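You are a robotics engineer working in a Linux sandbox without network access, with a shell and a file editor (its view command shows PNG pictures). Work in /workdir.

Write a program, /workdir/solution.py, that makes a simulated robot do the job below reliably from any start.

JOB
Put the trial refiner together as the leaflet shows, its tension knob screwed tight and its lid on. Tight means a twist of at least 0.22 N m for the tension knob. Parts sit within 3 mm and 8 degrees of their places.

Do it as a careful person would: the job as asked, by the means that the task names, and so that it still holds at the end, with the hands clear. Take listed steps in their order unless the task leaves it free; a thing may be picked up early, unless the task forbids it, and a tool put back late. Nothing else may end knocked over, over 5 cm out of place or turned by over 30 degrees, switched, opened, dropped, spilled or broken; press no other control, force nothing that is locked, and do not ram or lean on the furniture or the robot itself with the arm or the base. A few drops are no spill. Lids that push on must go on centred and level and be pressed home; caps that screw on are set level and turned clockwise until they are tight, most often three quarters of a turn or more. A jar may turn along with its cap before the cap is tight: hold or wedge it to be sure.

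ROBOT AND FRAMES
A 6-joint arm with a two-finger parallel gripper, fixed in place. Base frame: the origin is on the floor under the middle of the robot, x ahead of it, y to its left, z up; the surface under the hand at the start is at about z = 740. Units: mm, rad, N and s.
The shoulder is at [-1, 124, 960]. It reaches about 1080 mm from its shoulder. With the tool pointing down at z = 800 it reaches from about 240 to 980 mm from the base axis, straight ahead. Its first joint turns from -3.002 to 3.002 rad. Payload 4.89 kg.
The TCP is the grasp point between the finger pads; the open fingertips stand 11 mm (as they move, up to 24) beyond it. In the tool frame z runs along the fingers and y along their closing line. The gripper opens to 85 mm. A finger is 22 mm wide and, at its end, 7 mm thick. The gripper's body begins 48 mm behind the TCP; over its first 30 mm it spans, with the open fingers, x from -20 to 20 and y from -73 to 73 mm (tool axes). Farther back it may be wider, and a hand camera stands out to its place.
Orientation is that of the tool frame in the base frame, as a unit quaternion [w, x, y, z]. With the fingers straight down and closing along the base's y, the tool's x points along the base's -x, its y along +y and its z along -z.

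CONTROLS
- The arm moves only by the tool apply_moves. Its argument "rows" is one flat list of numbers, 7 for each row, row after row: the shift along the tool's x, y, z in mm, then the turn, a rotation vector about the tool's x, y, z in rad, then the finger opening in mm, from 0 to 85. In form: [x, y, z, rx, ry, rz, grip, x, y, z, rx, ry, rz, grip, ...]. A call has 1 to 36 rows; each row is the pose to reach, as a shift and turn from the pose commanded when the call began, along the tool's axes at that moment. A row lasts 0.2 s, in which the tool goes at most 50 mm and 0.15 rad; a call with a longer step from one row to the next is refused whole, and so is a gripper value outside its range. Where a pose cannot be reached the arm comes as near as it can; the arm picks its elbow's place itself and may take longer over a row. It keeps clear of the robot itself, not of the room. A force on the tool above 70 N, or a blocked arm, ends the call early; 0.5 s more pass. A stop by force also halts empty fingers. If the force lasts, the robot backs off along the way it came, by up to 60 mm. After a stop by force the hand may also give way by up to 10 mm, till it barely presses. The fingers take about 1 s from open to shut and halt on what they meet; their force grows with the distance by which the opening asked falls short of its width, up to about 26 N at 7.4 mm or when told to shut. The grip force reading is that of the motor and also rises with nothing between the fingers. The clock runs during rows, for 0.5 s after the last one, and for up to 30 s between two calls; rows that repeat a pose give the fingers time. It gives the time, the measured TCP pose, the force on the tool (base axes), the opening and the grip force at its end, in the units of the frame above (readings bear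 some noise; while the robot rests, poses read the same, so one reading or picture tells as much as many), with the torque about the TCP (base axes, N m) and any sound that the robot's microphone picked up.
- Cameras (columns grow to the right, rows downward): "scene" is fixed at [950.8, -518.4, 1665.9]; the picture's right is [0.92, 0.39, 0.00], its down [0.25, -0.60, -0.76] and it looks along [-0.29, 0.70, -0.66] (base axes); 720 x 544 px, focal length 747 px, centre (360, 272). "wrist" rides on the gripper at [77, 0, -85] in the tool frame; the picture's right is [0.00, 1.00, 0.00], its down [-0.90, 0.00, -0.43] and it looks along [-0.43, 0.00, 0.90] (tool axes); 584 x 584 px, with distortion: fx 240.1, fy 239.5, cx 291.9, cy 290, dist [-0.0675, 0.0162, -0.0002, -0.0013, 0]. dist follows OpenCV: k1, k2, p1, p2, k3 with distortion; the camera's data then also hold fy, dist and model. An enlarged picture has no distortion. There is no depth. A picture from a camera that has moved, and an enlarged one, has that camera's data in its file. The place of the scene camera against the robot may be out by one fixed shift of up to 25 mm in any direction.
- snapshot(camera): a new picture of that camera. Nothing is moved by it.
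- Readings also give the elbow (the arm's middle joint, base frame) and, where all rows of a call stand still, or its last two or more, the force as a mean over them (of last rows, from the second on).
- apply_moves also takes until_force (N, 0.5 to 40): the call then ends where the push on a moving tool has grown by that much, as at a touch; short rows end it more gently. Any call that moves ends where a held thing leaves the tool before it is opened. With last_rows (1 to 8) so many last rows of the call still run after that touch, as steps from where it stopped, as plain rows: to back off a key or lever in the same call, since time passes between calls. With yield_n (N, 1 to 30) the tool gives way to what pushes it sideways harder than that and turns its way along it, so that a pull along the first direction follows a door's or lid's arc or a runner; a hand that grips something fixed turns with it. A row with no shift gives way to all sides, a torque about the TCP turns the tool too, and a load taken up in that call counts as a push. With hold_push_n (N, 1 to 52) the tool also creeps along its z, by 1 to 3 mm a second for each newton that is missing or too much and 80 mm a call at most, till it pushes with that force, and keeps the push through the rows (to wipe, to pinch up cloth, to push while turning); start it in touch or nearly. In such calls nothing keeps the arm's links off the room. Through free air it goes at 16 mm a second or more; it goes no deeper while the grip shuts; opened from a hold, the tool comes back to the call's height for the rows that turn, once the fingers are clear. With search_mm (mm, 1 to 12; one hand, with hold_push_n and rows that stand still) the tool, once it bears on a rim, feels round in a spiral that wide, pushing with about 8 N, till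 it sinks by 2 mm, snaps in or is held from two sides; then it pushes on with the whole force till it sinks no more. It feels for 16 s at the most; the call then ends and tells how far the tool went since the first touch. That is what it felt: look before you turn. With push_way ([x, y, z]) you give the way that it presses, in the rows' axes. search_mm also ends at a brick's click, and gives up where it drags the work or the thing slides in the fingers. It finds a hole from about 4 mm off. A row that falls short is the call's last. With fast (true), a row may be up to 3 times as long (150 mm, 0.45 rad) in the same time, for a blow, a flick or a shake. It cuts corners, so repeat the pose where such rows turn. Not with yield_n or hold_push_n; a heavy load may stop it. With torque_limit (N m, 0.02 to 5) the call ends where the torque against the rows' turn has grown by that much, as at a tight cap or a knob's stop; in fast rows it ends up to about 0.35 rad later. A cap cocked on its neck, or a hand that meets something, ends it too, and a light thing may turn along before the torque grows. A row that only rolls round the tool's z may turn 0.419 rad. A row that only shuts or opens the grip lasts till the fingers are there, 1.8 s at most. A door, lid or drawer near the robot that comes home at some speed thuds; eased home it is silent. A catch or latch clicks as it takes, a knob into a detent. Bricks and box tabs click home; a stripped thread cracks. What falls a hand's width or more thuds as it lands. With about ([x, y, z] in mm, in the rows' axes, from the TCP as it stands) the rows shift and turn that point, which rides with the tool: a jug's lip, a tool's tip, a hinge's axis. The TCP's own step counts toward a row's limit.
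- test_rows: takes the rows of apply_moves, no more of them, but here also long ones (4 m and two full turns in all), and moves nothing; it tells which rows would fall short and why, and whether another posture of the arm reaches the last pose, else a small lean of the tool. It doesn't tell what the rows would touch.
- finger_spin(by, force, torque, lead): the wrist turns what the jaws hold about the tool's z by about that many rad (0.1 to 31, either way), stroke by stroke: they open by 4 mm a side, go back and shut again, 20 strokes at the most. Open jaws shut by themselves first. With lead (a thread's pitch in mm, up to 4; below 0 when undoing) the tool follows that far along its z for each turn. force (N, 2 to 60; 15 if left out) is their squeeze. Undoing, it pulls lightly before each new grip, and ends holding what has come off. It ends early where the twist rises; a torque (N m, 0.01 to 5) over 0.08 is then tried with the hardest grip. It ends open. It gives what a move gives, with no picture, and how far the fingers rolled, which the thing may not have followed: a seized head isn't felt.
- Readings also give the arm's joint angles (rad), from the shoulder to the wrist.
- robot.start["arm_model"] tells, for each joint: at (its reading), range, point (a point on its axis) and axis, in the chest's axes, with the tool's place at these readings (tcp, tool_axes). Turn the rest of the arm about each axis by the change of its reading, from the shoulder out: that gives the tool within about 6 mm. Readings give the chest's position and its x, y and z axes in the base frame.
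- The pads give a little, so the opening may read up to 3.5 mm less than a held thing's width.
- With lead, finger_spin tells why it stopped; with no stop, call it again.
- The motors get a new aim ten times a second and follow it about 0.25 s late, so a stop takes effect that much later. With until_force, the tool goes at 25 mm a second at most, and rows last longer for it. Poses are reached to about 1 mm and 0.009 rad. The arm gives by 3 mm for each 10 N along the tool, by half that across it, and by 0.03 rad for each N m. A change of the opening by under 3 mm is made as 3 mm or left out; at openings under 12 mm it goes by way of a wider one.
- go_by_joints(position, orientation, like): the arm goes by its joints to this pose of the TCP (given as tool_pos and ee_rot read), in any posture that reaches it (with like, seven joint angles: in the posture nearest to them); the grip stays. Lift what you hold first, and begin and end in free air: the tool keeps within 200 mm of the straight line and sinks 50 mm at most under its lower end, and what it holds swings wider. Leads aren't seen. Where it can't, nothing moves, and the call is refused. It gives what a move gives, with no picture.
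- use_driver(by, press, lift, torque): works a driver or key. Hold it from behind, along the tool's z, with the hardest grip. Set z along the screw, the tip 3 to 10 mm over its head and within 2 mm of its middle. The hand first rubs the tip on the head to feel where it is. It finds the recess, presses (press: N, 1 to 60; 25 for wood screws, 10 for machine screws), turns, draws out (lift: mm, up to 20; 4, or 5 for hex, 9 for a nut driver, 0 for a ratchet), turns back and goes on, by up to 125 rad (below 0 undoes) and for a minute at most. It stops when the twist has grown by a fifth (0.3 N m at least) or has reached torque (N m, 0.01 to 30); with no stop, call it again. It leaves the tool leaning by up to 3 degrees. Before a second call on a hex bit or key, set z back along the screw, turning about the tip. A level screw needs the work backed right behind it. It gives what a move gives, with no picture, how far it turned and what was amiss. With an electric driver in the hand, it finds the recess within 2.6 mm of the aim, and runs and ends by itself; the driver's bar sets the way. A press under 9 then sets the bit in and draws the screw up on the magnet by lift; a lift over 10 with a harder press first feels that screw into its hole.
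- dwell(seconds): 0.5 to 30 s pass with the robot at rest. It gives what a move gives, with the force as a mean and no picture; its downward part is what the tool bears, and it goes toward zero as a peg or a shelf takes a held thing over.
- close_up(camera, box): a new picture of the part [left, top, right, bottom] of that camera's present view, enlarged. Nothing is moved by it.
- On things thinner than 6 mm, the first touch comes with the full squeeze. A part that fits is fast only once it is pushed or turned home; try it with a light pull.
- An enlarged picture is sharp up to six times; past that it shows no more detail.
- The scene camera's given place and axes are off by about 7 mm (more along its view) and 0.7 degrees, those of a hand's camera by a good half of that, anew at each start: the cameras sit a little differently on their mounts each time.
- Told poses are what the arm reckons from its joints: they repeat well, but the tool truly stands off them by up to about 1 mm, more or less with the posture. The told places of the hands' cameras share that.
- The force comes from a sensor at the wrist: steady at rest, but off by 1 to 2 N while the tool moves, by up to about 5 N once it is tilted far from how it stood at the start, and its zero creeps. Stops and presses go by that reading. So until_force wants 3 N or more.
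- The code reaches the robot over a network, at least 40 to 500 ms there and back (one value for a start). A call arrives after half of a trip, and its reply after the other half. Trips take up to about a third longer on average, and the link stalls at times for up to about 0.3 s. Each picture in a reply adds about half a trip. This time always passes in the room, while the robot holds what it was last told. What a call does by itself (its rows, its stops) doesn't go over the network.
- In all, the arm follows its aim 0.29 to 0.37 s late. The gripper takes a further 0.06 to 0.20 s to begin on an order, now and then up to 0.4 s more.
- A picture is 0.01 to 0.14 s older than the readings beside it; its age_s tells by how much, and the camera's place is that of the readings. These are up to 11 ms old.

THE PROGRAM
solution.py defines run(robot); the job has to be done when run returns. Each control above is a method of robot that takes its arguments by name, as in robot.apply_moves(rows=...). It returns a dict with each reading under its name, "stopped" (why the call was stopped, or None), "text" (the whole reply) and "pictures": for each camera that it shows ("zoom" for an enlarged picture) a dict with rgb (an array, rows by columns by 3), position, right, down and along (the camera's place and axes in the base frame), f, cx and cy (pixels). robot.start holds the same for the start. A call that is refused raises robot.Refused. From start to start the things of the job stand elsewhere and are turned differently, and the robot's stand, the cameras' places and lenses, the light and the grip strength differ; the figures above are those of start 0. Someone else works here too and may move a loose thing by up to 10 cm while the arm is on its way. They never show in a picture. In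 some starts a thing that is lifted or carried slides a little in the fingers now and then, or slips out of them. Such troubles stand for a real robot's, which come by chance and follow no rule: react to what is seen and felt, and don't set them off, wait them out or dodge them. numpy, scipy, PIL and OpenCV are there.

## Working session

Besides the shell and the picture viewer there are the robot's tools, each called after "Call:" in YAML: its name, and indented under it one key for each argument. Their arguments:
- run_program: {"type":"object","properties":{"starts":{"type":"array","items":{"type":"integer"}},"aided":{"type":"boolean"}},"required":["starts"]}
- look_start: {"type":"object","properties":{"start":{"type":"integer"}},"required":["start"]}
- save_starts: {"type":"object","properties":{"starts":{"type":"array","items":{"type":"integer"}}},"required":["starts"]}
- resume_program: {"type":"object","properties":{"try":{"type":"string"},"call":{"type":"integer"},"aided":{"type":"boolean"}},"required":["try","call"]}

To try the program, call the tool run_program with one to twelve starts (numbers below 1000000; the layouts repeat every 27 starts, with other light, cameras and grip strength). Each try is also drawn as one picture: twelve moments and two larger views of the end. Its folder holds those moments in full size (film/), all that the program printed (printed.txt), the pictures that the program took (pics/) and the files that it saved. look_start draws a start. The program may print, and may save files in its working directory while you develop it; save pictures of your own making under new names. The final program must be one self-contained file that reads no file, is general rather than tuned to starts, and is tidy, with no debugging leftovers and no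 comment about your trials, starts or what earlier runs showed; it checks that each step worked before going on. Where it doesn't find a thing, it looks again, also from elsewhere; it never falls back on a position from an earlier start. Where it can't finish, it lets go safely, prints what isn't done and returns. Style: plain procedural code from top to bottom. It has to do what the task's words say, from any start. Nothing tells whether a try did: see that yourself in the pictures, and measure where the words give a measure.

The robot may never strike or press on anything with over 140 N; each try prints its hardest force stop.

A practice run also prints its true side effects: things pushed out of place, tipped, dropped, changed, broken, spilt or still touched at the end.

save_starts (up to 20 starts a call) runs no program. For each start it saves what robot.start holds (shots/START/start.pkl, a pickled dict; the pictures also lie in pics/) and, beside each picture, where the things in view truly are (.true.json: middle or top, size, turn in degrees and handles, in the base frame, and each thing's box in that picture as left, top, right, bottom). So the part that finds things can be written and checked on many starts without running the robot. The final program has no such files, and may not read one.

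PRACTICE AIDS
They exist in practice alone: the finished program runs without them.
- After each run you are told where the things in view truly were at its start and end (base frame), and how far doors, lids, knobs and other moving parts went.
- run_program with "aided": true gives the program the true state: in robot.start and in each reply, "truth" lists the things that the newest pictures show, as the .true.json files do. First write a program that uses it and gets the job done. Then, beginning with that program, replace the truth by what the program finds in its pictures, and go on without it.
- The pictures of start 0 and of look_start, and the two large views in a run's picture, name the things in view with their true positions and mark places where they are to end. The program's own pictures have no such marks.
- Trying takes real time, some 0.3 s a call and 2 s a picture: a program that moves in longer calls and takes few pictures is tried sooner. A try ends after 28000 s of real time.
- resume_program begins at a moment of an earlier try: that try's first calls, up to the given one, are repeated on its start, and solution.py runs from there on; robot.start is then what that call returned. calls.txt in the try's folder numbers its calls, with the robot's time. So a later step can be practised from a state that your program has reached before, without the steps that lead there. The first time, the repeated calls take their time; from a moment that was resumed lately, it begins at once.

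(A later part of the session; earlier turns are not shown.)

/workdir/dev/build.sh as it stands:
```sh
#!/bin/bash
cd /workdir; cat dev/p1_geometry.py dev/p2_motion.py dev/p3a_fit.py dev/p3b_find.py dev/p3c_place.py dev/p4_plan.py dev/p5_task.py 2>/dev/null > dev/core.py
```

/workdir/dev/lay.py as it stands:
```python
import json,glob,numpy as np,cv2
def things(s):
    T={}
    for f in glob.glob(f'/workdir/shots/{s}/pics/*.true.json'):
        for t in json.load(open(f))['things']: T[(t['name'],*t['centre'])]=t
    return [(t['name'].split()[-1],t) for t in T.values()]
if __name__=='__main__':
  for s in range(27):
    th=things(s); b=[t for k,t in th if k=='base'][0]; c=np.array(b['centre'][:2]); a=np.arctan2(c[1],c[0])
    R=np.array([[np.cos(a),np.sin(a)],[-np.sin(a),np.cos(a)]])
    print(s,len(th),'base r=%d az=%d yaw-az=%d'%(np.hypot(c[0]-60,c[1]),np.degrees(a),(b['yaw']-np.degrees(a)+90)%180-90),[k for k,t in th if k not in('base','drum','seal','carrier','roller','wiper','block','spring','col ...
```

```bash
cd /workdir; cat dev/p3c_place.py dev/p4_plan.py
```

```text
def shown(picture, look, points):
    """How much the picture looks like a material at points; nothing outside it."""
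    spots = pixels(picture, points).astype(np.float32)
    return cv2.remap(look, spots, None, cv2.INTER_LINEAR)


def red_patches(picture):
    """The middles of a picture's large red patches, taken to lie at the height of the base, the largest first."""
    _, _, stats, middles = cv2.connectedComponentsWithStats(
        cv2.morphologyEx((materials(picture)['red'] > 0.5).astype(np.uint8), cv2.MORPH_CLOSE, np.ones((7, 7))))
    places = [on_level(picture, middles[k], S['table'] + 50) for k in 1 + np.argsort(-stats[1:, 4]) if stats[k, 4] > 500]
    return [place for place in places if 400 < norm((place - SHOULDER)[:2]) < 1000][:2]


def vent_contrast(pose, pictures):
    """How strongly the stripes of the vents show on the faces across the pose's x."""
    best = 0.0
    for picture in pictures:
        eye = put(inv(pose), picture['pose'][:3, 3])
        if abs(eye[0]) > 135:
            stripes = np.array([[[100 * np.sign(eye[0]), 7.1 * k, z] for z in range(-48, -27, 3)] for k in range(-9, 10)])
            red = shown(picture, tints(picture)[1][..., 0], put(pose, stripes)).mean(1)
            best = max(best, np.median((red[:-1:2] + red[2::2]) / 2 - red[1::2]))
    return best


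def leaflet_in(pictures):
    """The leaflet's pose: paper inside the lower part of its border, and table outside."""
    x, y = np.linspace(-200, 200, 24), np.linspace(-155, -30, 8)
    border = np.vstack([np.c_[x, 0 * x - 163], np.c_[0 * y - 210, y], np.c_[0 * y + 210, y]])
    inward = np.repeat([[0, 1], [1, 0], [-1, 0]], [24, 8, 8], 0)
    standing = shift(z=133) @ turn(z=-QUARTER) @ turn(x=np.radians(54))
    best = shift(*S['base'][:2, 3], S['table']) @ turn(z=heading(S['base'][:, 3])) @ shift(x=330)
    for step, count, swing in ((16, 16, 0.07), (5, 5, 0.02), (2, 4, 0.007)):
        steps = np.arange(-count, count + 1)
        moves = np.array([[a, b, 0] for a in step * steps for b in step * steps])
        scores = []
        for yaw in swing * steps[np.abs(steps) < 9]:
            score = 0
            for side in (1, -1):
                probes = put(turn(z=yaw) @ standing, np.c_[border + side * (step + 1) * inward, 0 * border[:, 0]])
                score += side * sum(shown(picture, blur(materials(picture)['paper'] - materials(picture)['wood'], step / 4),
                                          put(best, moves[:, None] + probes)).mean(1) for picture in pictures)
            scores.append((score.max(), best @ shift(*moves[score.argmax()]) @ turn(z=yaw)))
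        score, best = max(scores, key=lambda entry: entry[0])
    return score, best @ standing


# ---------------------------------------------------------------- choosing grips

# Ways to take each part: the point between the pads, the closing line's turn from the part's y, the width there,
# how far the fingertips reach past the point, and the tool's leans about the closing line, the best ones first.
GRIPS = {
    'drum': [((0, 91.9, 0), 0, 4, (14,), (0,))],
    'seal': [((0, 0, 0), 0, 30, (2, 0.5), (0, 12, 24, 36))],
    'carrier': [((0, 0, 5.5), 0, 24, (3.5,), (0, 10))],
    'roller': [((0, 0, 0), 0, 60, (3,), (90, 105, 120, 135))],
    'wiper': [((0, 0, 20), 0, 37, (4, 2, 0, -2), (36, 45, 55, 66, 81, 96, 111, 126))],
    'block': [((0, 0, 0), 0, 24, (4, 1), (0, 15, 30, 45)), ((0, 0, 0), 90, 50, (4, 1), (0, 15, 30, 45))],
    'spring': [((0, 0, 4), 0, 17, (5,), (0, 15, 30, 45))],
    'collar': [((0, 0, 0), 0, 26, (2.5, 0.5), (0, 12, 24, 36))],
    'knob': [((0, 0, 7), 90, 33, (5,), (0, 15, 30, 45))],
    'lid': [((0, 0, 7), 0, 54, (7, 4), (0, 12, 24, 36))],
}

# For each part: its middle's height over the platter when seated, the height over that at which it first
# meets the rest, and the greatest one from which it may be let go to slide home.
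SEATS = {
    'drum': (38, 112, 2), 'seal': (25, 90, 23), 'carrier': (37, 84, 2), 'roller': (40, 72, 12), 'wiper': (38, 40, 26),
    'block': (53, 66, 4), 'spring': (73, 52, 4), 'collar': (90, 26, 4), 'knob': (116, 10, 0), 'lid': (84, 51, 0),
}


@lru_cache
def symmetries(kind):
    """The turns that leave a part looking the same."""
    step = {'roller': 10, 'knob': 60, 'carrier': 180, 'wiper': 180, 'block': 180}.get(kind, 15)
    spins = [turn(z=np.radians(spin)) for spin in range(0, 360, step)]
    return spins + [turn(x=np.pi) @ spin for spin in spins if kind in ('roller', 'spring')]


def grips(kind):
    """A list of (cost, tool pose in the part's frame, width), the cheapest first."""
    found = []
    for rank, (pinch, yaw, width, depths, leans) in enumerate(GRIPS[kind]):
        for lean in leans:
            for side in (0, 5, -5, 8, -8) if lean else (0,):
                for shallow, depth in enumerate(depths):
                    pose = (shift(*pinch) @ turn(z=np.radians(yaw)) @ turn(y=-np.radians(lean)) @ DOWN
                            @ shift(side, 0, depth - fingertip(width)))
                    cost = rank + (lean - leans[0]) / 12 + side ** 2 / 60 + shallow
                    for tool in (pose, pose @ turn(z=np.pi)):
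                        hides_blade = kind == 'wiper' and lean < 70 and tool[2, 0] > 0
                        found.append((cost + 2 * hides_blade, tool, width))
    return sorted(found, key=lambda grip: grip[0])


def surroundings(but=None):
    """All known things as (shape, pose), but for the one at the given pose."""
    things = [('base', S['base'])] + S['fixtures'] + S['fitted'] + S['loose']
    return [(SHAPES[kind], pose) for kind, pose in things if pose is not but]


def room_for(tool, opening, things):
    """The hand's and the wrist's least distance from the things; none if a fingertip would touch the table."""
    hand = hand_shape(opening)
    if put(tool, outline(hand))[:, 2].min() < S['table'] + 0.8:
        return 0.0
    return min(clearance(hand, tool, things), wrist_clearance(tool, things))


def cheapest(tools, openings, lift, things, limit):
    """The cheapest of these tool poses that is clear of the things and in reach, also lifted, as (cost, pose)."""
    best = limit, None
    tools = [tool for tool in tools if tool[2, 2] < -0.5
             and all(reachable(pose) for pose in (tool, shift(z=lift) @ tool, tool @ shift(z=-40)))]
    costs = [0.25 * roll_of(tool) ** 2 + 6 * abs(tool[2, 1])
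             + 2 * sum(norm(as_row(inv(failed) @ tool) / [20, 20, 20, 0.4, 0.4, 0.4]) < 1 for failed in S['failed'])
             for tool in tools]
    for k in np.argsort(costs):
        if costs[k] >= best[0]:
            break
        room = min(room_for(tools[k], opening, things) for opening in openings)
        if room > 0.8:
            room = min(room, room_for(tools[k] @ shift(z=-25), openings[0], things))
            cost = costs[k] + 0.6 * max(0, 6 - room)
            best = (cost, tools[k]) if room > 0.8 and cost < best[0] else best
    return best


def plan(kind, pose, goals, entry, drop, askew=(0,)):
    """The best grip for bringing a part from its pose to one of the goals, or None.

    With askew the pads may meet the part at these slants, which the squeeze takes out.
    """
    things, best, limit = surroundings(pose), None, 30
    for cost, grip, width in grips(kind):
        if cost >= limit:
            break
        if kind == 'knob' and entry == SEATS[kind][1] and grip[2, 2] > -0.999:
            continue
        openings = width + {'drum': 20, 'knob': 15}.get(kind, 10), width
        tips = shift(z=fingertip(width))
        tools = [pose @ same @ grip @ tips @ turn(x=slant) @ inv(tips) for same in symmetries(kind) for slant in askew]
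        first, take = cheapest(tools, openings, 20, things, limit - cost)
        if take is None:
            continue
        tools = [shift(z=drop) @ goal @ same @ grip for goal in goals for same in symmetries(kind)]
        second, give = cheapest(tools, (width + 6, width), entry - drop + 10, things, limit - cost - first)
        if give is not None:
            limit = cost + first + second
            best = dict(kind=kind, take=take, opening=openings[0], width=width, held=inv(grip), cost=limit,
                        goal=shift(z=-drop) @ give @ inv(grip))
    return best


def plan_move(kind, pose, seat):
    """A plan to seat a part or, where no grip serves, to lay it on a free spot from where one does."""
    direct = plan(kind, pose, [seat], *SEATS[kind][1:])
    if direct:
        return dict(direct, seats=True)
    things, goals = surroundings(pose), []
    spots = [spot for spot in S['spots'] if clearance([tube(45, 0, 1, 40)], shift(*spot), things) > 20]
    for yaw in np.radians([0, 40, -40, 80, -80]):
        for spot in spots:
            goal = shift(*spot) @ turn(z=heading(SHOULDER - spot) + yaw) @ resting(kind, 360)[0]
            if len(goals) < 4 and plan(kind, goal, [seat], *SEATS[kind][1:]):
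                goals.append(goal)
    relay = plan(kind, pose, goals, 20, 1) or plan(kind, pose, goals, 20, 1, (0.13, -0.13))
    return relay and dict(relay, seats=False)
```

```bash
cd /workdir; cat dev/p5_task.py
```

```text
# ---------------------------------------------------------------- going about and looking

def has_slipped():
    return S['held'] is not None and S['width'] < max(1.3, S['held']['width'] - 4.5)


def go(goal, **options):
    """Move through free air; anything that ends the move early is trouble."""
    stopped = move(goal, **options)
    if has_slipped():
        raise Trouble('it has slipped out of the fingers')
    if stopped:
        raise Trouble(stopped)


def sag():
    """How much lower than expected the held part may hang if it slides in the fingers."""
    return 45 if S['held']['kind'] == 'drum' else 10


def is_free(tool, things, floor):
    """Whether the hand and what it holds keep well clear of the things, and floor mm over the table."""
    bodies = [(hand_shape(round(S['width'])), tool)]
    if S['held']:
        bodies.append((SHAPES[S['held']['kind']], shift(z=-sag()) @ tool @ S['held']['held']))
    return wrist_clearance(tool, things) > 10 and all(
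        put(pose, outline(shape))[:, 2].min() > S['table'] + floor and clearance(shape, pose, things) > 11
        for shape, pose in bodies)


def travel(goal):
    """Go up, across at the lowest free height, and down to a pose."""
    start, things = S['aim'], surroundings()
    way = norm((goal - start)[:2, 3])
    swing = abs(roll_of(goal) - roll_of(start)) + angle(start[:3, 2], goal[:3, 2])
    shares = np.linspace(0, 1, int(way / 18 + swing / 0.18) + 2)
    shares = shares[np.argsort(np.arange(len(shares)) * 0.618 % 1)]
    for height in np.arange(min(start[2, 3], goal[2, 3]), S['table'] + 450, 15):
        up, over = (within_reach(shift(z=max(0, height - pose[2, 3])) @ pose) for pose in (start, goal))
        if all(is_free(between(up, over, share), things, 70 if way > 80 else 25) for share in shares):
            break
    for pose in (up, over):
        if norm(pose - S['aim']) > 0.01 and norm(pose - goal) > 0.01:
            go(pose, pace=30 if S['held'] else 45)
    go(goal, pace=25 if S['held'] else 35, rest=2)


def look(point, span):
    """An enlarged picture, from where the hand camera is, of what lies within span mm of a point."""
    lens = S['robot'].start['pictures']['wrist']
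    x, y, z = put(inv(S['tool'] @ CAMERA), point)
    scale = lens['f'] / z * (1 + lens['dist'][0] * min(1.5, (x * x + y * y) / z ** 2))
    half = np.clip(scale * span, 49, 200)
    u, v = np.clip([lens['cx'] + scale * x, lens['cy'] + scale * y], half, 583 - half)
    reply = S['robot'].close_up(camera='wrist', box=[int(u - half), int(v - half), int(u + half), int(v + half)])
    picture = adopt(reply['pictures']['zoom'])
    tool = picture['pose'] @ inv(CAMERA)
    S['offset'] = S['offset'] + 0.3 * (tool - S['tool'])[:3, 3]
    S['tool'] = tool
    return dict(picture, pose=picture['pose'] @ S['mount'], wood=S['wood'], hand=[(hand_shape(S['width'])[5:], tool)])


def view(point, height, roll, span):
    """Point the open hand at a point, from about this far and as steeply as the arm can, and look at it."""
    things = surroundings()
    for back in range(height, 520, 25):
        along = DOWN[:3, 2]
        for _ in range(60):
            along = unit(along - 0.03 * way_into_reach(point - back * along, along))
        tool = within_reach(rolled(point - back * along, along, roll))
        if is_free(tool, things, 40):
            travel(tool)
            if S['grip'] < 85:
                set_grip(85)
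            return look(point, span)
    raise Trouble('a place cannot be looked at')


def close_views(kind, pose):
    size = radius(SHAPES[kind])
    return [view(pose[:3, 3], 130 if size > 60 else 100, roll, size + 25) for roll in (-1.0, 1.0)]


def near(point, but=None):
    """The things that may hide something at a point."""
    return [(shape, pose) for shape, pose in surroundings(but) if distance(shape, put(inv(pose), point)) < 110]


def ground(point):
    """The point under this one on the table, or on the board or the drum's floor if one of them is there."""
    if S['fitted'] and norm((point - S['base'][:3, 3])[:2]) < 91:
        return np.r_[point[:2], S['base'][2, 3] + 10]
    boards = [pose for kind, pose in S['fixtures'] if kind == 'board']
    raised = any((np.abs(put(inv(board), point)[:2]) < [135, 55]).all() for board in boards)
    return np.r_[point[:2], S['table'] + 8 * raised]


# ---------------------------------------------------------------- finding the base and the parts

def sight_base():
    """A rough pose of the base, seen from over the red patches that the cameras show."""
    home = S['aim']
    for swing in (0, 0.5, -0.5):
        go(shift(*SHOULDER) @ turn(z=swing) @ shift(*-SHOULDER) @ shift(z=max(0, S['table'] + 350 - home[2, 3])) @ home)
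        scene = dict(adopt(S['robot'].snapshot(camera='scene')['pictures']['scene']), wood=WOOD)
        for patch in red_patches(scene) or red_patches(look(put(S['tool'], [0, 0, 300]), 500)):
            picture = view(patch, 340, 0, 260)
            picture['wood'] = S['wood'] = wood_near(picture, ground(patch))
            for score, poses in sightings('base', picture, ground(patch), 150, 1):
                if score > 0.3:
                    return poses[0], picture
    raise Trouble('the base was not found')


def feel_platter():
    """The platter's height, as the fingertips feel it beside the spindle."""
    tool = rolled(S['base'][:3, 3], DOWN[:3, 2], 0) @ shift(-45, 0, -fingertip(0))
    set_grip(0)
    travel(shift(z=12) @ tool)
    move(shift(z=-5) @ tool, pace=1.5, until_force=4)
    push(5, 12)
    level = S['tool'][2, 3] - fingertip(0) + 0.2
    go(shift(z=130) @ tool, pace=20)
    return level


def measure_base():
    """Measure the base from all round and by touch, which also tells how the hand camera sits on its mount."""
    S['base'], first = sight_base()
    centre = S['base'][:3, 3]
    front = heading(S['base'][:, 0])
    front += QUARTER * np.round((heading(centre - SHOULDER) - front) / QUARTER)
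    pictures = [first]
    for way, lean, height in ((-2.1, 0, 190), (-QUARTER, 0.45, 230), (0, 0.5, 230), (0, 0, 170), (QUARTER, 0.45, 230), (2.1, 0, 190)):
        travel(within_reach(shift(*centre) @ turn(z=front + way) @ turn(y=-lean) @ DOWN @ shift(z=-height)))
        pictures.append(look(centre, 165))
    S['base'], support = fit(SHAPES['base'], S['base'], pictures, [20, 20, 3, 0.003, 0.003, 0.1],
                             (12, 8, 5, 3, 2, 1, 1), calibrate=True)
    if support < 0.4:
        raise Trouble('the base could not be measured')
    base = fit(SHAPES['base'], shift(z=feel_platter() - S['base'][2, 3]) @ S['base'], pictures,
               [5, 5, 0.001, 0.003, 0.003, 0.02], (3, 2, 1, 1), calibrate=True)[0]
    base = shift(*base[:3, 3]) @ turn(z=heading(base[:, 0]))
    S['base'] = max(base, base @ turn(z=QUARTER), key=lambda pose: vent_contrast(pose, pictures))
    S['table'] = base[2, 3] - 70


def is_taken(kind, pose, but=None):
    """Whether a sighting falls on something that is known to be another thing."""
    point = pose[:3, 3]
    return distance(SHAPES['base'], put(inv(S['base']), point)) < 0 or any(
        norm((place - pose)[:2, 3]) < (0.75 * radius(SHAPES[other]) if (kind, other) != ('collar', 'wiper') else 0)
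        for other, place in S['loose'] if place is not but)


def survey(roll=0.0):
    """Look over the table round the base, and note where the leaflet, the board and the loose parts are."""
    frame = shift(*S['base'][:2, 3], S['table']) @ turn(z=heading(S['base'][:, 3]))
    places = [(-120, y) for y in (-450, -150, 150, 450)] + [(170, y) for y in (450, 150, -150, -450)]
    pictures = [view(put(frame, [x, y, 0]), 400, roll, 270) for x, y in places]
    middles = [on_level(picture, np.array(picture['rgb'].shape[:2]) / 2, S['table']) for picture in pictures]
    if not S['fixtures']:
        S['fixtures'] = [('leaflet', leaflet_in(pictures[4:])[1])]
    S['loose'] = []
    for kind in list(LOOKS)[1:]:
        known = [other for other, _ in S['fitted'] + S['fixtures']]
        wanted = (ORDER + ['board']).count(kind) - known.count(kind)
        found = [(score - 0.15 * sum(other == kind and norm((place - poses[0])[:2, 3]) < 15 for other, place in S['doubts']), poses[0])
                 for picture, middle in zip(pictures, middles) if wanted
                 for score, poses in sightings(kind, picture, middle, 330, 3)]
        for score, pose in sorted(found, key=lambda sighting: -sighting[0]):
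            if wanted and score > 0.35 and not is_taken(kind, pose):
                wanted -= 1
                S['loose'].append((kind, pose))
        if kind == 'board' and S['loose']:
            S['fixtures'].append(('board', measure_board(S['loose'].pop()[1])))


def measure_board(pose):
    picture = view(pose[:3, 3], 300, 0, 230)
    for _, poses in sightings('board', picture, ground(pose[:3, 3]), 120, 1):
        pose = settle('board', poses, [picture], ())[1]
    return pose


def crossing(first, a, second, b):
    """The point on one picture's ray through a that comes nearest to another picture's ray through b."""
    rays = np.c_[a - first['pose'][:3, 3], second['pose'][:3, 3] - b]
    length = np.linalg.lstsq(rays, (second['pose'] - first['pose'])[:3, 3], rcond=None)[0][0]
    return first['pose'][:3, 3] + length * rays[:, 0]


def refresh_neighbours(picture, but):
    """Bring the small things round a part up to date from a picture of it."""
    for k, (kind, pose) in enumerate(S['loose']):
        if pose is not but and radius(SHAPES[kind]) < 60 and norm((pose - but)[:2, 3]) < 110:
            for score, poses in sightings(kind, picture, ground(pose[:3, 3]), 20, 1):
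                if score > 0.5:
                    S['loose'][k] = kind, settle(kind, poses, [picture], ())[1]


def measure(kind, guess):
    """Find a part near its last known pose, from two sides. Returns its pose, the pictures and the fit's support."""
    size = radius(SHAPES[kind])
    for roll, other in ((0, 2.1), (-2.1, 0), (2.1, -2.1)):
        first = view(guess[:3, 3], 240 if size > 60 else 170, roll, 190 if size > 60 else 130)
        seen = [(score, poses) for score, poses in sightings(kind, first, ground(guess[:3, 3]), 115, 3)
                if score > 0.3 and not is_taken(kind, poses[0], guess)]
        if not seen:
            continue
        score, poses = max(seen, key=lambda sighting: sighting[0] - norm((sighting[1][0] - guess)[:2, 3]) / 600)
        place = poses[0][:3, 3]
        refresh_neighbours(first, guess)
        second = view(place, 130 if size > 60 else 100, other, size + 35)
        raised = []
        for _, again in sightings(kind, second, ground(place), 20, 1) if kind in ('wiper', 'roller') else ():
            middle = crossing(first, place, second, again[0][:3, 3])
            raised = [shift(*middle - pose[:3, 3]) @ pose for pose in again] if norm(middle - place) < 25 else []
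        support, pose = max((settle(kind, starts, [first, second], near(place, guess)) for starts in (poses, raised) if starts),
                            key=lambda result: result[0])
        if score + support > 1.0:
            return pose, [first, second], support
    return None


def measure_on_refiner(kind, guess, least=0.5):
    """Like measure, for a part that should be at a pose on the refiner or higher; least is the support needed."""
    pictures, screens = close_views(kind, guess), near(guess[:3, 3], guess)
    pose, support = max((fit(SHAPES[kind], shift(z=up) @ guess @ turn(z=yaw), pictures, [2, 2, 3, 0.05, 0.05, 0.04], (3, 2, 1), screens)
                         for up in (0, 6, 12, 18) for yaw in ((0, 0.35, 0.7) if kind == 'knob' else (0,))),
                        key=lambda result: result[1] - 0.01 * abs((result[0] - guess)[2, 3]))
    return (pose, pictures, support) if support > least else None


def is_over_refiner(pose):
    return (np.abs((inv(S['base']) @ pose)[:2, 3]) < 100).all()


def find(kind):
    """Measure the nearest loose part of a kind; look the table over again if it is not where it was."""
    for roll in (None, 0.0, 1.2, -1.2):
        if roll is not None:
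            survey(roll)
        for k in sorted(range(len(S['loose'])), key=lambda k: norm((S['loose'][k][1] - S['tool'])[:2, 3])):
            other, guess = S['loose'][k]
            if other == kind:
                raised = is_over_refiner(guess) and guess[2, 3] > S['base'][2, 3] + 18
                found = measure_on_refiner(kind, guess) if raised else measure(kind, guess)
                if found:
                    S['loose'][k] = kind, found[0]
                    return found
                S['doubts'].append((kind, guess))
    return None


# ---------------------------------------------------------------- handling a part

def grasp(job, pose, pictures, support):
    """Take hold of a part as planned, after a last look whether it is still there.

    A part that the last look misses twice in the same place is only hidden from it.
    """
    kind, shape = job['kind'], SHAPES[job['kind']]
    set_grip(job['opening'])
    travel(job['take'] @ shift(z=-70 if kind == 'drum' else -40))
    last, screens = look(pose[:3, 3], radius(shape) + 20), near(pose[:3, 3], pose)
    seen, still = fit(shape, pose, [last], [3, 3, 0.3, 0.004, 0.004, 0.05], (3, 2, 1), screens)
    aside = norm(np.cross((seen - pose)[:3, 3], unit((pose - last['pose'])[:3, 3])))
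    if still > 0.5 * support and aside < 2.5:
        pictures = pictures + [last]
    elif norm((pose - S['missed'])[:3, 3]) > 3:
        S['missed'] = pose
        raise Trouble('it is not where it was measured')
    better = fit(shape, pose, pictures, [1, 1, 0.05, 0.004, 0.004, 0.02], (1.5, 1), screens)[0]
    take = better @ inv(pose) @ job['take']
    S['failed'].append(take)
    if move(take, pace=5, rest=1, until_force=5) and norm((S['tool'] - take)[:3, 3]) > 2.5:
        raise Trouble('the fingers met something on the way to it')
    set_grip(job['width'] - 6 if kind == 'seal' else 0)
    if not -3.5 < S['width'] - job['width'] < 2.5:
        raise Trouble(f"it is not in the fingers, which read {S['width']} mm")
    S['failed'].pop()
    S['loose'] = [thing for thing in S['loose'] if thing[1] is not pose]
    held = shift(*put(inv(S['tool']), take[:3, 3]) * [1, 0, 1]) @ job['held']
    S['held'] = dict(kind=kind, width=job['width'], held=held, home=pose)
    if kind in ('drum', 'carrier'):
        S['spots'].append(ground(pose[:3, 3]))


def regauge():
    """Look whether the held part has slid or turned in the fingers, and note where it is if so."""
    kind, held = S['held']['kind'], S['held']['held']
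    pictures = [look((S['tool'] @ held)[:3, 3], radius(SHAPES[kind]) + 15)]
    tool, axes = S['tool'], S['tool'][:3, :3]
    firm, support = fit(SHAPES[kind], tool @ held, pictures, [0.7, 0.5, 0.7, 0.01, 0.02, 0.01], (1.5, 1, 0.7), axes=axes)
    if kind == 'drum':
        held, spread, tips = inv(tool) @ firm, [3, 3, 5, 0.05, 0.05, 0.02], [turn(x=tip) for tip in (0, 0.07, -0.07)]
    else:
        spread, tips = [2, 0.3, 5, 0.02, 0.2, 0.02], [turn(y=tip) for tip in (0, 0.25, -0.25)]
    slid, better = max((fit(SHAPES[kind], shift(z=-down) @ tool @ tip @ held, pictures, spread, (8, 5, 3, 2, 1, 0.7), axes=axes)
                        for down in (0, 6) for tip in tips), key=lambda result: result[1])
    if max(support, better) < 0.33 or kind == 'wiper' and better > support + 0.3:
        raise Trouble('it has turned in the fingers')
    S['held']['held'] = inv(tool) @ slid if better > support + 0.2 and kind != 'wiper' else held


def follow_carrier(pictures):
    """Measure the carrier anew, which has some play on the spindle. Returns the move that it has made."""
    k = [kind for kind, _ in S['fitted']].index('carrier')
    carrier = S['fitted'][k][1]
    screens = near(carrier[:3, 3], carrier)
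    if S['held']:
        screens.append((SHAPES[S['held']['kind']], S['tool'] @ S['held']['held']))
    seen, support = max((fit(SHAPES['carrier'], carrier @ turn(z=yaw), pictures, [0.4, 0.4, 0.3, 0.02, 0.01, 0.05],
                             (3, 2, 1, 0.7), screens, carrier[:3, :3]) for yaw in (0, 0.05, -0.05)), key=lambda result: result[1])
    if support > 0.4:
        S['fitted'][k] = 'carrier', shift(*seen[:2, 3], carrier[2, 3]) @ turn(z=heading(seen[:, 0]))
    return S['fitted'][k][1] @ inv(carrier)


def height_over(goal):
    return (S['tool'] @ S['held']['held'] - goal)[2, 3]


def push(force, rows=8, **options):
    """Press straight down."""
    return send([S['aim']] * rows, hold_push_n=force, push_way=[float(v) for v in -S['aim'][2, :3]], **options)


def lower(seat):
    """Bring the held part over its seat and feel it down, to where it is home or may be let go."""
    kind = S['held']['kind']
    entry, drop = SEATS[kind][1:]
    for _ in range(3):
        hover = entry + 6 + sag()
        travel(shift(z=hover) @ seat @ inv(S['held']['held']))
        regauge()
        if kind in ('roller', 'wiper', 'block'):
            seat = follow_carrier([look(seat[:3, 3], 85)]) @ seat
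        tool, things = seat @ inv(S['held']['held']), surroundings()
        lowest = next((h for h in range(0, drop, 2) if room_for(shift(z=h) @ tool, S['held']['width'] + 6, things) > 1.2), drop)
        enough = {'wiper': drop + 1.5, 'roller': max(lowest, 6) + 3, 'knob': 2.2, 'lid': 2.2}.get(kind, drop + 5)
        go(shift(z=entry + 5) @ tool, pace=5, rest=1)
        move(shift(z=lowest if lowest > 4 else -2) @ tool, pace=2.5, until_force=4)
        for _ in range(0 if kind in ('roller', 'wiper') else 3):
            if height_over(seat) > enough and not has_slipped():
                push(6, search_mm=3)
        if has_slipped():
            raise Trouble('it has slipped out of the fingers')
        if height_over(seat) < enough:
            return
        go(shift(z=hover - height_over(seat)) @ S['aim'], pace=8)
    raise Trouble('it does not go down into its place')


def let_go(lift):
    opening = max(16, S['held']['width'] + 6)
    S['held'] = None
    set_grip(opening)
    go(within_reach(shift(z=lift) @ S['aim']), pace=10)


def put_down(pose):
    """Feel the held part down towards a pose, until something bears it."""
    tool = pose @ inv(S['held']['held'])
    travel(shift(z=15 + sag()) @ tool)
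    move(shift(z=-2) @ tool, pace=2.5, until_force=12 if S['held']['kind'] == 'drum' else 4)


def recover():
    """Get the hand empty and clear, putting back what it holds. Returns whether a part was left on the refiner."""
    held = S['held']
    set_grip(S['grip'])
    if held and S['width'] > S['grip'] + 1.3:
        held['width'] = S['width']
        try:
            put_down(held['home'])
        except Trouble:
            if not has_slipped():
                move(shift(z=S['table'] - S['aim'][2, 3]) @ S['aim'], pace=8, until_force=4)
    left = S['tool'] @ held['held'] if held else None
    S['held'] = None
    set_grip(S['width'] + 10)
    move(within_reach(S['aim'] @ shift(z=-70)), pace=10)
    if held and not is_over_refiner(left):
        S['loose'].append((held['kind'], shift(*ground(left[:3, 3]))))
    return bool(held) and is_over_refiner(left)


# ---------------------------------------------------------------- putting the refiner together

ORDER = ['drum', 'seal', 'carrier', 'roller', 'roller', 'wiper', 'wiper', 'block', 'spring', 'collar', 'knob', 'lid']
TIGHT = 0.33        # N m: the 0.22 asked for, with a margin for what rubs under the knob
THREAD = 1.25       # mm for each turn of the knob


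def fitted(kind):
    return [pose for other, pose in S['fitted'] if other == kind]


def seat_of(kind):
    """Where the next part of a kind belongs."""
    frame = S['base']
    if kind in ('roller', 'wiper', 'block'):
        frame = fitted('carrier')[0] @ shift(z=-SEATS['carrier'][0])
    side = -1 if fitted(kind) else 1
    return (frame @ shift(45 * side * (kind == 'roller'), 59.3 * side * (kind == 'wiper'), SEATS[kind][0])
            @ turn(y=QUARTER * (kind == 'roller')))


def handiest(tools):
    """Of these tool poses and their half turns, the one that needs the least roll of the wrist."""
    tools = [tool @ half for tool in tools for half in (np.eye(4), turn(z=np.pi))]
    return min(tools, key=lambda tool: abs(roll_of(tool)) - 10 * reachable(tool))


def press(kind):
    """Press a part down into its seat, with a finger on each side of its middle."""
    seat = seat_of(kind)
    top = put(seat, outline(SHAPES[kind]))[:, 2].max()
    tool = handiest([shift(*seat[:2, 3], top + fingertip(13)) @ turn(z=heading(seat[:, 1]) - QUARTER) @ DOWN])
    above = shift(z=S['base'][2, 3] + 122 - top) @ tool
    set_grip(13)
    travel(above)
    move(shift(z=-1) @ tool, pace=5, until_force=5)
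    for force in (18, 35) if kind == 'carrier' else (10,):
        push(force, 10)
        if (S['tool'] - tool)[2, 3] < 1.5:
            break
    go(above, pace=12)


def spin(turns):
    """Turn the knob stroke by stroke. Returns why that stopped early, or None."""
    reply = read(S['robot'].finger_spin(by=2 * np.pi * turns, force=15, torque=0.28, lead=float(np.sign(turns) * THREAD)))
    S['aim'], S['grip'] = S['tool'], float(S['width'])
    return reply['stopped']


def twist_home():
    """Turn the knob on in small steps with the hardest grip. Returns the twist that it then bears at rest."""
    go(S['aim'] @ turn(z=-np.pi / 3 * np.ceil(max(0, roll_of(S['aim'])) * 3 / np.pi)), rest=3)
    idle, twist = S['reply']['torque'][2], 0.0
    set_grip(0)
    for _ in range(36):
        send([S['aim'] @ turn(z=0.05)] * 2)
        twist = S['reply']['torque'][2] - idle
        if twist > TIGHT:
            break
    set_grip(48)
    return twist


def tighten():
    """Screw down the knob that the fingers hold on the spindle; one that jammed high is turned back first."""
    S['held'] = None
    if S['twist'] > TIGHT:
        spin(-1.5)
        set_grip(0)
    S['twist'] = 0.0
    push(8)
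    for _ in range(6):
        if spin(2):
            S['twist'] = twist_home()
        if S['twist'] > TIGHT:
            break
    go(shift(z=40) @ S['aim'], pace=10)


def square_carrier():
    """The knob drags the carrier round within its play; push it back by a rail until it is square with the base."""
    square = S['base'] @ shift(z=SEATS['carrier'][0])
    side, further = 0, 2.5
    for _ in range(4):
        follow_carrier(close_views('carrier', square))
        askew = heading((inv(square) @ fitted('carrier')[0])[:, 0])
        if abs(askew) < 0.015:
            return
        side, further = np.sign(askew), np.clip(further + 58 * askew * side, 0, 5)
        tool = handiest([square @ same @ shift(47 * side, 46, 4 + fingertip(0)) @ DOWN for same in symmetries('carrier')])
        outward = square[:3, 1] * np.sign(square[:3, 1] @ (tool - square)[:3, 3])
        beside = shift(*outward * (58 * abs(askew) + 2.5)) @ tool
        set_grip(0)
        travel(shift(z=50) @ beside)
        if not move(beside, pace=4, rest=1, until_force=4):
            move(shift(*-outward * further) @ tool, pace=1.5, rest=2, until_force=15)
            go(beside, pace=3)
        go(shift(z=50) @ beside, pace=10)
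    print('The carrier may stand a little askew.')


def bring(kind, pose, pictures, support):
    """Take a part to its seat or, if no grip serves for that, to a better spot. Returns whether it went to its seat."""
    job = plan_move(kind, pose, seat_of(kind))
    if not job:
        raise Trouble('there is no way to take it')
    grasp(job, pose, pictures, support)
    if kind != 'knob' or norm((pose - S['base'])[:2, 3]) > 4:
        go(within_reach(shift(z=25) @ S['aim']), pace=5)
        if not job['seats']:
            put_down(job['goal'])
            let_go(30)
            S['loose'].append((kind, job['goal']))
            return False
        lower(job['goal'])
    if kind == 'knob':
        tighten()
        return True
    if kind == 'lid':
        push(15)
    let_go(SEATS[kind][1])
    if kind == 'carrier':
        press(kind)
    return True


def is_seated(kind, least):
    """Look whether a part sits in its seat, pressing it down if it stands high; note it as fitted or as loose."""
    seat = shift(z=-8 * (kind == 'knob')) @ seat_of(kind)
    for pressed in (kind in ('drum', 'seal', 'knob', 'lid'), True):
        found = measure_on_refiner(kind, seat, least)
        if not found:
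            if kind == 'seal':
                S['loose'].append((kind, shift(*ground(seat[:3, 3]))))
            return False
        pose = found[0]
        centred = norm((pose - seat)[:2, 3]) < 4
        down = (pose - seat)[2, 3] < {'seal': 8, 'lid': 2}.get(kind, 4.5) and angle(pose[:3, 2], seat[:3, 2]) < 0.14
        if centred and down and (kind != 'knob' or S['twist'] > TIGHT):
            S['fitted'].append((kind, seat))
            return True
        if pressed or not centred:
            break
        press(kind)
    S['loose'].append((kind, pose))
    return False


def fit_part(kind):
    """Get a part into its seat, in several goes if need be."""
    for _ in range(10):
        try:
            found = find(kind)
            if not found:
                break
            if bring(kind, *found) and is_seated(kind, 0.35):
                return
        except (Trouble, S['robot'].Refused) as trouble:
            print(f'The {kind}: {trouble}.')
            S['disturbed'].add(kind)
            if recover() and is_seated(kind, 0.6):
                return
    raise Trouble(f'the {kind} could not be found or fitted')


def run(robot):
    S.update(robot=robot, grip=85.0, held=None, table=740.0, wood=WOOD, mount=np.eye(4), base=shift(z=-1000), twist=0.0,
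             missed=np.eye(4), fixtures=[], fitted=[], loose=[], spots=[], doubts=[], failed=[], disturbed=set())
    S['aim'] = adopt(robot.start['pictures']['wrist'])['pose'] @ inv(CAMERA)
    S['offset'] = S['aim'][:3, 3] - robot.start['tool_pos']
    read(robot.start)
    try:
        measure_base()
        survey()
        for kind in ORDER:
            fit_part(kind)
            if kind == 'knob':
                square_carrier()
        print(f"The refiner is put together; its knob bore a twist of {S['twist']:.2f} N m.")
    except (Trouble, robot.Refused) as trouble:
        print(f"Not done: {', '.join(ORDER[len(S['fitted']):])}; {trouble}.")
        recover()
```

```bash
cd /workdir; cat dev/hook.py; echo ------; cat dev/hook_drop.py; echo ------; cat dev/sm.py; echo -----; cat dev/rp.py; echo -----; cat dev/mkres.py; ls runs | tr '\n' ' '
```

```text
# ---- dev only
import pickle, time, traceback
np.set_printoptions(precision=1, suppress=True, linewidth=200)
H = dict(truth=[], pics=[], states=[], out=open('log.txt', 'w'), t0=time.time(), n=0)
def note(*a):
    print('%4d %4.0f' % (H['n'], S['reply']['clock']), *a, file=H['out'], flush=True)
def tru(kind, p):
    c = [t for t in H['truth'] if t['name'].split()[-1] == kind]
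    if not c: return '-'
    t = min(c, key=lambda t: norm(np.array(t['centre']) - p[:3, 3]))
    ax = 2 if kind in ('wiper', 'roller') and abs(p[2, 2]) < .7 else 0
    per = {'carrier': 180, 'block': 180, 'knob': 60, 'wiper': 180, 'roller': 180, 'base': 180}.get(kind, 1e-3)
    dy = (np.degrees(heading(p[:, ax])) - t['yaw'] + 30 * (kind == 'knob') + per / 2) % per - per / 2
    return 'err %s dyaw %.0f tilt %.0f/%d' % (p[:3, 3] - t['centre'], dy, np.degrees(np.arccos(np.clip(p[2, 2], -1, 1))), t['tilt'])
class Spy:
    def __init__(self, r): self.r = r; self.start = r.start; self.Refused = r.Refused
    def __getattr__(self, name):
        def call(**k):
            H['n'] += 1
            r = getattr(self.r, name)(**k)
            if r.get('pictures') and r.get('truth'): H['truth'] = r['truth']
            if r.get('stopped'): note('   stop', name, r['stopped'].split('; the comm')[0].replace('the force on the tool changed by as much as was asked', 'guard')[:150], r['tool_pos'], r['ft_force'], r['grip_width'])
            for l in r['text'].split('\n'):
                if 'sound' in l or 'heard' in l or 'short' in l or 'search' in l or 'felt' in l: note('   text', l[:160])
            return r
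        return call
def wrap(name, after):
    f = globals()[name]
    def g(*a, **k):
        r = f(*a, **k); after(r, *a, **k); return r
    globals()[name] = g
def keep(r, *a):
    import sys
    st = [f.name for f in traceback.extract_stack() if f.name not in ('g', 'keep', 'view', 'run', 'fit_part', 'close_views')]
    H['pics'].append(dict({k: v for k, v in r.items() if k not in ('rgb', 'tone', 'looks')}, truth=H['truth'], label=st[-1], n=H['n'], tool=S['tool'], width=S['width'],
                          state=pickle.dumps({k: v for k, v in S.items() if k not in ('robot', 'reply')})))
wrap('look', keep)
wrap('measure_base', lambda r: note('base', tru('base', S['base']), 'mount', as_row(S['mount'])[:3], np.degrees(as_row(S['mount'])[3:])))
wrap('feel_platter', lambda r: note('felt %.1f' % (r - S['base'][2, 3]), 'mount', as_row(S['mount'])[:3]))
wrap('survey', lambda r, *a: note('survey', *['%s(%d,%d)' % (k, *p[:2, 3]) for k, p in S['fixtures'] + S['loose']]))
wrap('measure', lambda r, k, g: note(k, 'measured', r and '%.2f %s moved %d' % (r[2], tru(k, r[0]), norm((r[0] - g)[:2, 3]))))
wrap('plan_move', lambda r, k, *a: note('  plan', r and 'seats=%d cost %.1f lean %.0f' % (r['seats'], r['cost'], np.degrees(np.arccos(-r['take'][2, 2])))))
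wrap('grasp', lambda r, *a: note('  picked', S['width']))
_regauge = regauge
def regauge():
    before = S['held']['held']; _regauge(); d = S['held']['held']
    note('  in hand', (d - before)[:3, 3], np.degrees(as_row(d @ inv(before))[3:]), tru(S['held']['kind'], S['tool'] @ d))
wrap('follow_carrier', lambda r, g: note('  follow %.1f' % np.degrees(heading((inv(S['base']) @ fitted('carrier')[0])[:, 0])), tru('carrier', fitted('carrier')[0]), *['%s %d' % (t['name'][-7:], t['yaw']) for t in H['truth'] if len(S['fitted']) > 10 and t['name'][-4:] in ('knob', 'rier', 'base')]))
wrap('twist_home', lambda r: note('  twist %.2f' % r))
wrap('is_seated', lambda r, k, l: r or note('NOT SEATED', k))
wrap('press', lambda r, k: note('  pressed', k))
wrap('lower', lambda r, g, *a, **k: note('  lowered to %.1f' % height_over(g)))
wrap('put_down', lambda r, g: note('  put down at %.1f' % height_over(g)))
wrap('push', lambda r, *a, **k: note('  pushed %.1f' % (S['tool'][2, 3] - S['base'][2, 3]), k, S['reply']['ft_force']))
wrap('measure_on_refiner', lambda r, k, s, *a: note('  seen', k, *(['%.2f' % r[2], (r[0] - s)[:3, 3], np.degrees(as_row(inv(s) @ r[0])[3:])] if r else ['NONE']), '| seat', tru(k, s)))
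_recover = recover
def recover(*a):
    note('TROUBLE', traceback.format_exc().strip().split('\n')[-1][:200]); return _recover(*a)
_run = run
def run(robot):
    try: _run(Spy(robot))
    except Exception: note(traceback.format_exc()); print(traceback.format_exc()[-300:])
    finally:
        note('end; real %.0f s, cpu %.0f s' % (time.time() - H['t0'], time.process_time())); pickle.dump(H['pics'], open('pics.pkl', 'wb'))
------

import random
_lower = lower
def lower(seat):
    kind = S['held']['kind']
    if 'drops' not in H:
        H['rng'] = R = random.Random(int(abs(S['base'][0, 3]) * 1000))
        H['drops'] = R.sample(['knob', 'spring', 'block'], 2) + R.sample(['seal', 'collar', 'wiper', 'roller', 'carrier', 'lid', 'drum'], 2)
        note('DROPS', H['drops'])
    if kind in H['drops']:
        H['drops'].remove(kind)
        goal = shift(z=SEATS[kind][1] + 16) @ seat @ inv(S['held']['held'])
        start = within_reach(shift(z=goal[2, 3] - S['aim'][2, 3]) @ S['aim'])
        far = 150 + radius(SHAPES[kind])
        shares = [s for s in np.linspace(0, .9, 10) if s == 0 or norm((between(start, goal, s) @ S['held']['held'] - seat)[:2, 3]) > far]
        travel(shift(x=36, z=-50) @ goal if kind == 'seal' else between(start, goal, H['rng'].choice(shares)))
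        g = S['grip']; set_grip(S['width'] + 12); set_grip(g)
        raise Trouble('FORCED DROP')
    _lower(seat)
_measure = measure
def measure(kind, guess):
    r = _measure(kind, guess)
    if not r: note('   truth', [(t['centre'], t['tilt']) for t in H['truth'] if t['name'].endswith(kind)], 'guess', guess[:3, 3])
    return r
------
import sys,glob,re
# summary of logs: sm.py 023 [pattern]
pat=sys.argv[2] if len(sys.argv)>2 else 'TROUBLE|Traceback|Error|text|end;'
for f in sorted(glob.glob('/workdir/runs/%s*/log.txt'%sys.argv[1])):
    print('==',f.split('/')[-2])
    for l in open(f):
        if re.search(pat,l): print(re.sub(' +',' ',l.rstrip().replace('<run_path>.Trouble: ',''))[:int(sys.argv[3]) if len(sys.argv)>3 else 170])
-----
import sys; sys.path.insert(0,'/workdir/dev')
from core import *
import pickle,glob,time
np.set_printoptions(precision=2,suppress=True,linewidth=190)
def load(run):
    run=glob.glob('/workdir/runs/'+run)[0]; P=pickle.load(open(run+'/pics.pkl','rb')); files=sorted(glob.glob(run+'/pics/*zoom.png'))
    for p,f in zip(P,files): p['file']=f
    return P
def use(p):
    S.update(pickle.loads(p['state'])); p=dict(p); p['rgb']=cv2.imread(p['file'])[:,:,::-1].copy(); p['tone']=np.sqrt(p['rgb'].astype(np.float32)+10); return p
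def truth(p,kind,near):
    c=[t for t in p['truth'] if t['name'].split()[-1]==kind]
    return min(c,key=lambda t:norm(t['centre']-near)) if c else None
def draw(p,items,size=380,txt='',zoom=None):
    im=p['rgb'][:,:,::-1].copy(); c,h=np.array([292,292.]),292
    if zoom is not None: c=pixels(p,zoom[0]); h=zoom[1]*p['f']/put(inv(p['pose']),zoom[0])[2]
    k=size/2/h; im=cv2.warpAffine(im,np.array([[k,0,size/2-k*c[0]],[0,k,size/2-k*c[1]]]),(size,size))
    for (shape,T),col in zip(items,[(0,255,0),(0,0,255),(255,0,255),(255,255,0)]*5):
        pts,_=visible_edges(dict(p,hand=[]),shape,T,())
        for u in (pixels(p,put(T,pts))-c)*k+size/2: cv2.circle(im,(int(u[0]*8),int(u[1]*8)),6,col,-1,cv2.LINE_AA,3)
    cv2.putText(im,txt,(3,12),0,0.45,(0,255,255)); return im
def sheet(tiles,cols=4):
    tiles=tiles+[tiles[0]*0]*(-len(tiles)%cols); cv2.imwrite('/tmp/m.png',np.vstack([np.hstack(tiles[i:i+cols]) for i in range(0,len(tiles),cols)]))
-----
# mkres.py RUN N 'code': solution.py that restores the state of the last picture up to call N and runs code
import sys,pickle,base64,subprocess
run,n,code=sys.argv[1],int(sys.argv[2]),sys.argv[3]
subprocess.run('/workdir/dev/build.sh')
p=[p for p in pickle.load(open('/workdir/runs/%s/pics.pkl'%run,'rb')) if p['n']<=n][-1]; print(p['n'],p['label'])
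body='\n'.join('    '+l for l in code.split('\n'))
open('/workdir/solution.py','w').write(open('/workdir/dev/core.py').read()+'''
import pickle, base64
def run(robot):
    S.update(twist=0.0, disturbed=set()); S.update(pickle.loads(base64.b64decode(%r)), robot=robot); H['n'] = %d
    robot.start['pictures']['wrist'] = dict(f=240.1, cx=291.9, cy=290., dist=[-0.0675]) | robot.start['pictures'].get('wrist', {})
    read(robot.start)
%s
'''%(base64.b64encode(p['state']),n,body)+open('/workdir/dev/hook.py').read())
003_start4 004_start11 005_start1 006_start1 007_start7 008_start7 009_start1 010_start1 011_start1 012_start1 013_start1 014_start1 015_start1 016_start1 017_start1 018_start32 018_start34 019_start31 019_start35 019_start39 019_start41 019_start42 019_start44 019_start47 019_start50 019_start53 019_start61 020_start1 020_start3 021_start3 022_start3 023_start107 023_start82 023_start84 023_start86 023_start88 023_start93 024_start107 025_start107 026_start107 027_start107 028_start108 028_start110 028_start112 028_start116 028_start117 028_start121 028_start122 028_start123 028_start125 028_start127 028_start128 028_start131 029_start135 029_start141 029_start145 029_start146 029_start149 029_start151 029_start152 029_start153 029_start156 029_start157 029_start159 029_start160 030_start145 031_start141 032_start163 032_start164 032_start165 032_start166 032_start167 032_start169 032_start170 032_start171 032_start174 032_start175 
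```

```bash
cd /workdir; cat dev/t11.py; cat dev/mk.sh dev/build.sh; grep -h -i "slip" runs/028*/log.txt runs/029*/log.txt | cut -c1-220 | head -60
```

```text
from t3 import *
import lay,sys
S['table']=740; S['failed']=[]; S['disturbed']=set()
ORDER=['drum','seal','carrier','roller','roller','wiper','wiper','block','spring','collar','knob','lid']
def world(s):
    th=lay.things(s)
    for run in data.runs():
        if int(run.split('start')[1])%27==s: th=pickle.load(open(run+'/log.pkl','rb'))[1]; th=[(k[0],t) for k,t in th]
    return th
for s in map(int,sys.argv[1:]) if sys.argv[1:] else range(27):
    th=world(s); S['base']=B=true_pose('base',[t for k,t in th if k=='base'][0]); S['fitted']=[]
    S['fixtures']=[(k,true_pose(k,t) if k=='board' else shift(*t['centre'])@turn(z=np.radians(t['yaw']))@turn(x=np.radians(54))) for k,t in th if k in('board','leaflet')]
    S['loose']=[(k,true_pose(k,t)) for k,t in th if k in ORDER]; S['spots']=[]; out=[]; t0=time.time()
    for i,k in enumerate(ORDER):
        sg=1 if ORDER[i-1]!=k else -1
        seat=B@shift(45*sg*(k=='roller'),59.3*sg*(k=='wiper'),SEATS[k][0])@turn(y=QUARTER*(k=='roller'))
        c=[p for kk,p in S['loose'] if kk==k]
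        if c:
            p=c[0]; pl=plan_move(k,p,seat); S['loose']=[x for x in S['loose'] if x[1] is not p]
            if k in('drum','carrier'): S['spots'].append(np.r_[p[:2,3],740])
            if not pl: out.append('%s FAIL r=%d ax-az=%d tilt%d'%(k.upper(),norm((p[:3,3]-SHOULDER)[:2]),np.degrees(heading(p[:,2 if k in('roller','wiper') else 0])-heading(p[:3,3]-SHOULDER)),np.degrees(np.arccos(p[2,2]))))
            elif not pl['seats'] or pl['cost']>4.5 or pl['take'][2,2]>-.99 and k!='wiper': out.append('%s%s c%.1f l%d'%(k,'' if pl['seats'] else '*',pl['cost'],np.degrees(np.arccos(-pl['take'][2,2]))))
        else: out.append('('+k+')')
        S['fitted'].append((k,seat))
    print(s,'%.0fs'%(time.time()-t0),' | '.join(out),flush=True)
#!/bin/bash
cd /workdir; dev/build.sh; cat dev/core.py dev/hook.py > solution.py; python3 -m pyflakes dev/core.py 2>/dev/null; python3 -c "import ast;ast.parse(open('solution.py').read())"; wc -l dev/core.py
#!/bin/bash
cd /workdir; cat dev/p1_geometry.py dev/p2_motion.py dev/p3a_fit.py dev/p3b_find.py dev/p3c_place.py dev/p4_plan.py dev/p5_task.py 2>/dev/null > dev/core.py
 160  382 TROUBLE <run_path>.Trouble: it has slipped out of the fingers
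 278  718 TROUBLE <run_path>.Trouble: it has slipped out of the fingers
 154  424 TROUBLE <run_path>.Trouble: it has slipped out of the fingers
 212  585 TROUBLE <run_path>.Trouble: it has slipped out of the fingers
 277  753 TROUBLE <run_path>.Trouble: it has slipped out of the fingers
  77  176 TROUBLE <run_path>.Trouble: it has slipped out of the fingers
 224  528 TROUBLE <run_path>.Trouble: it has slipped out of the fingers
  50  109 TROUBLE <run_path>.Trouble: it has slipped out of the fingers
  73  172 TROUBLE <run_path>.Trouble: it has slipped out of the fingers
 161  381 TROUBLE <run_path>.Trouble: it has slipped out of the fingers
 176  416 TROUBLE <run_path>.Trouble: it has slipped out of the fingers
 128  339 TROUBLE <run_path>.Trouble: it has slipped out of the fingers
 266  710 TROUBLE <run_path>.Trouble: it has slipped out of the fingers
 331  880 TROUBLE <run_path>.Trouble: it has slipped out of the fingers
  85  194 TROUBLE <run_path>.Trouble: it has slipped out of the fingers
  74  181 TROUBLE <run_path>.Trouble: it has slipped out of the fingers
 322  795 TROUBLE <run_path>.Trouble: it has slipped out of the fingers
 251  583 TROUBLE <run_path>.Trouble: it has slipped out of the fingers
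 153  421 TROUBLE <run_path>.Trouble: it has slipped out of the fingers
```

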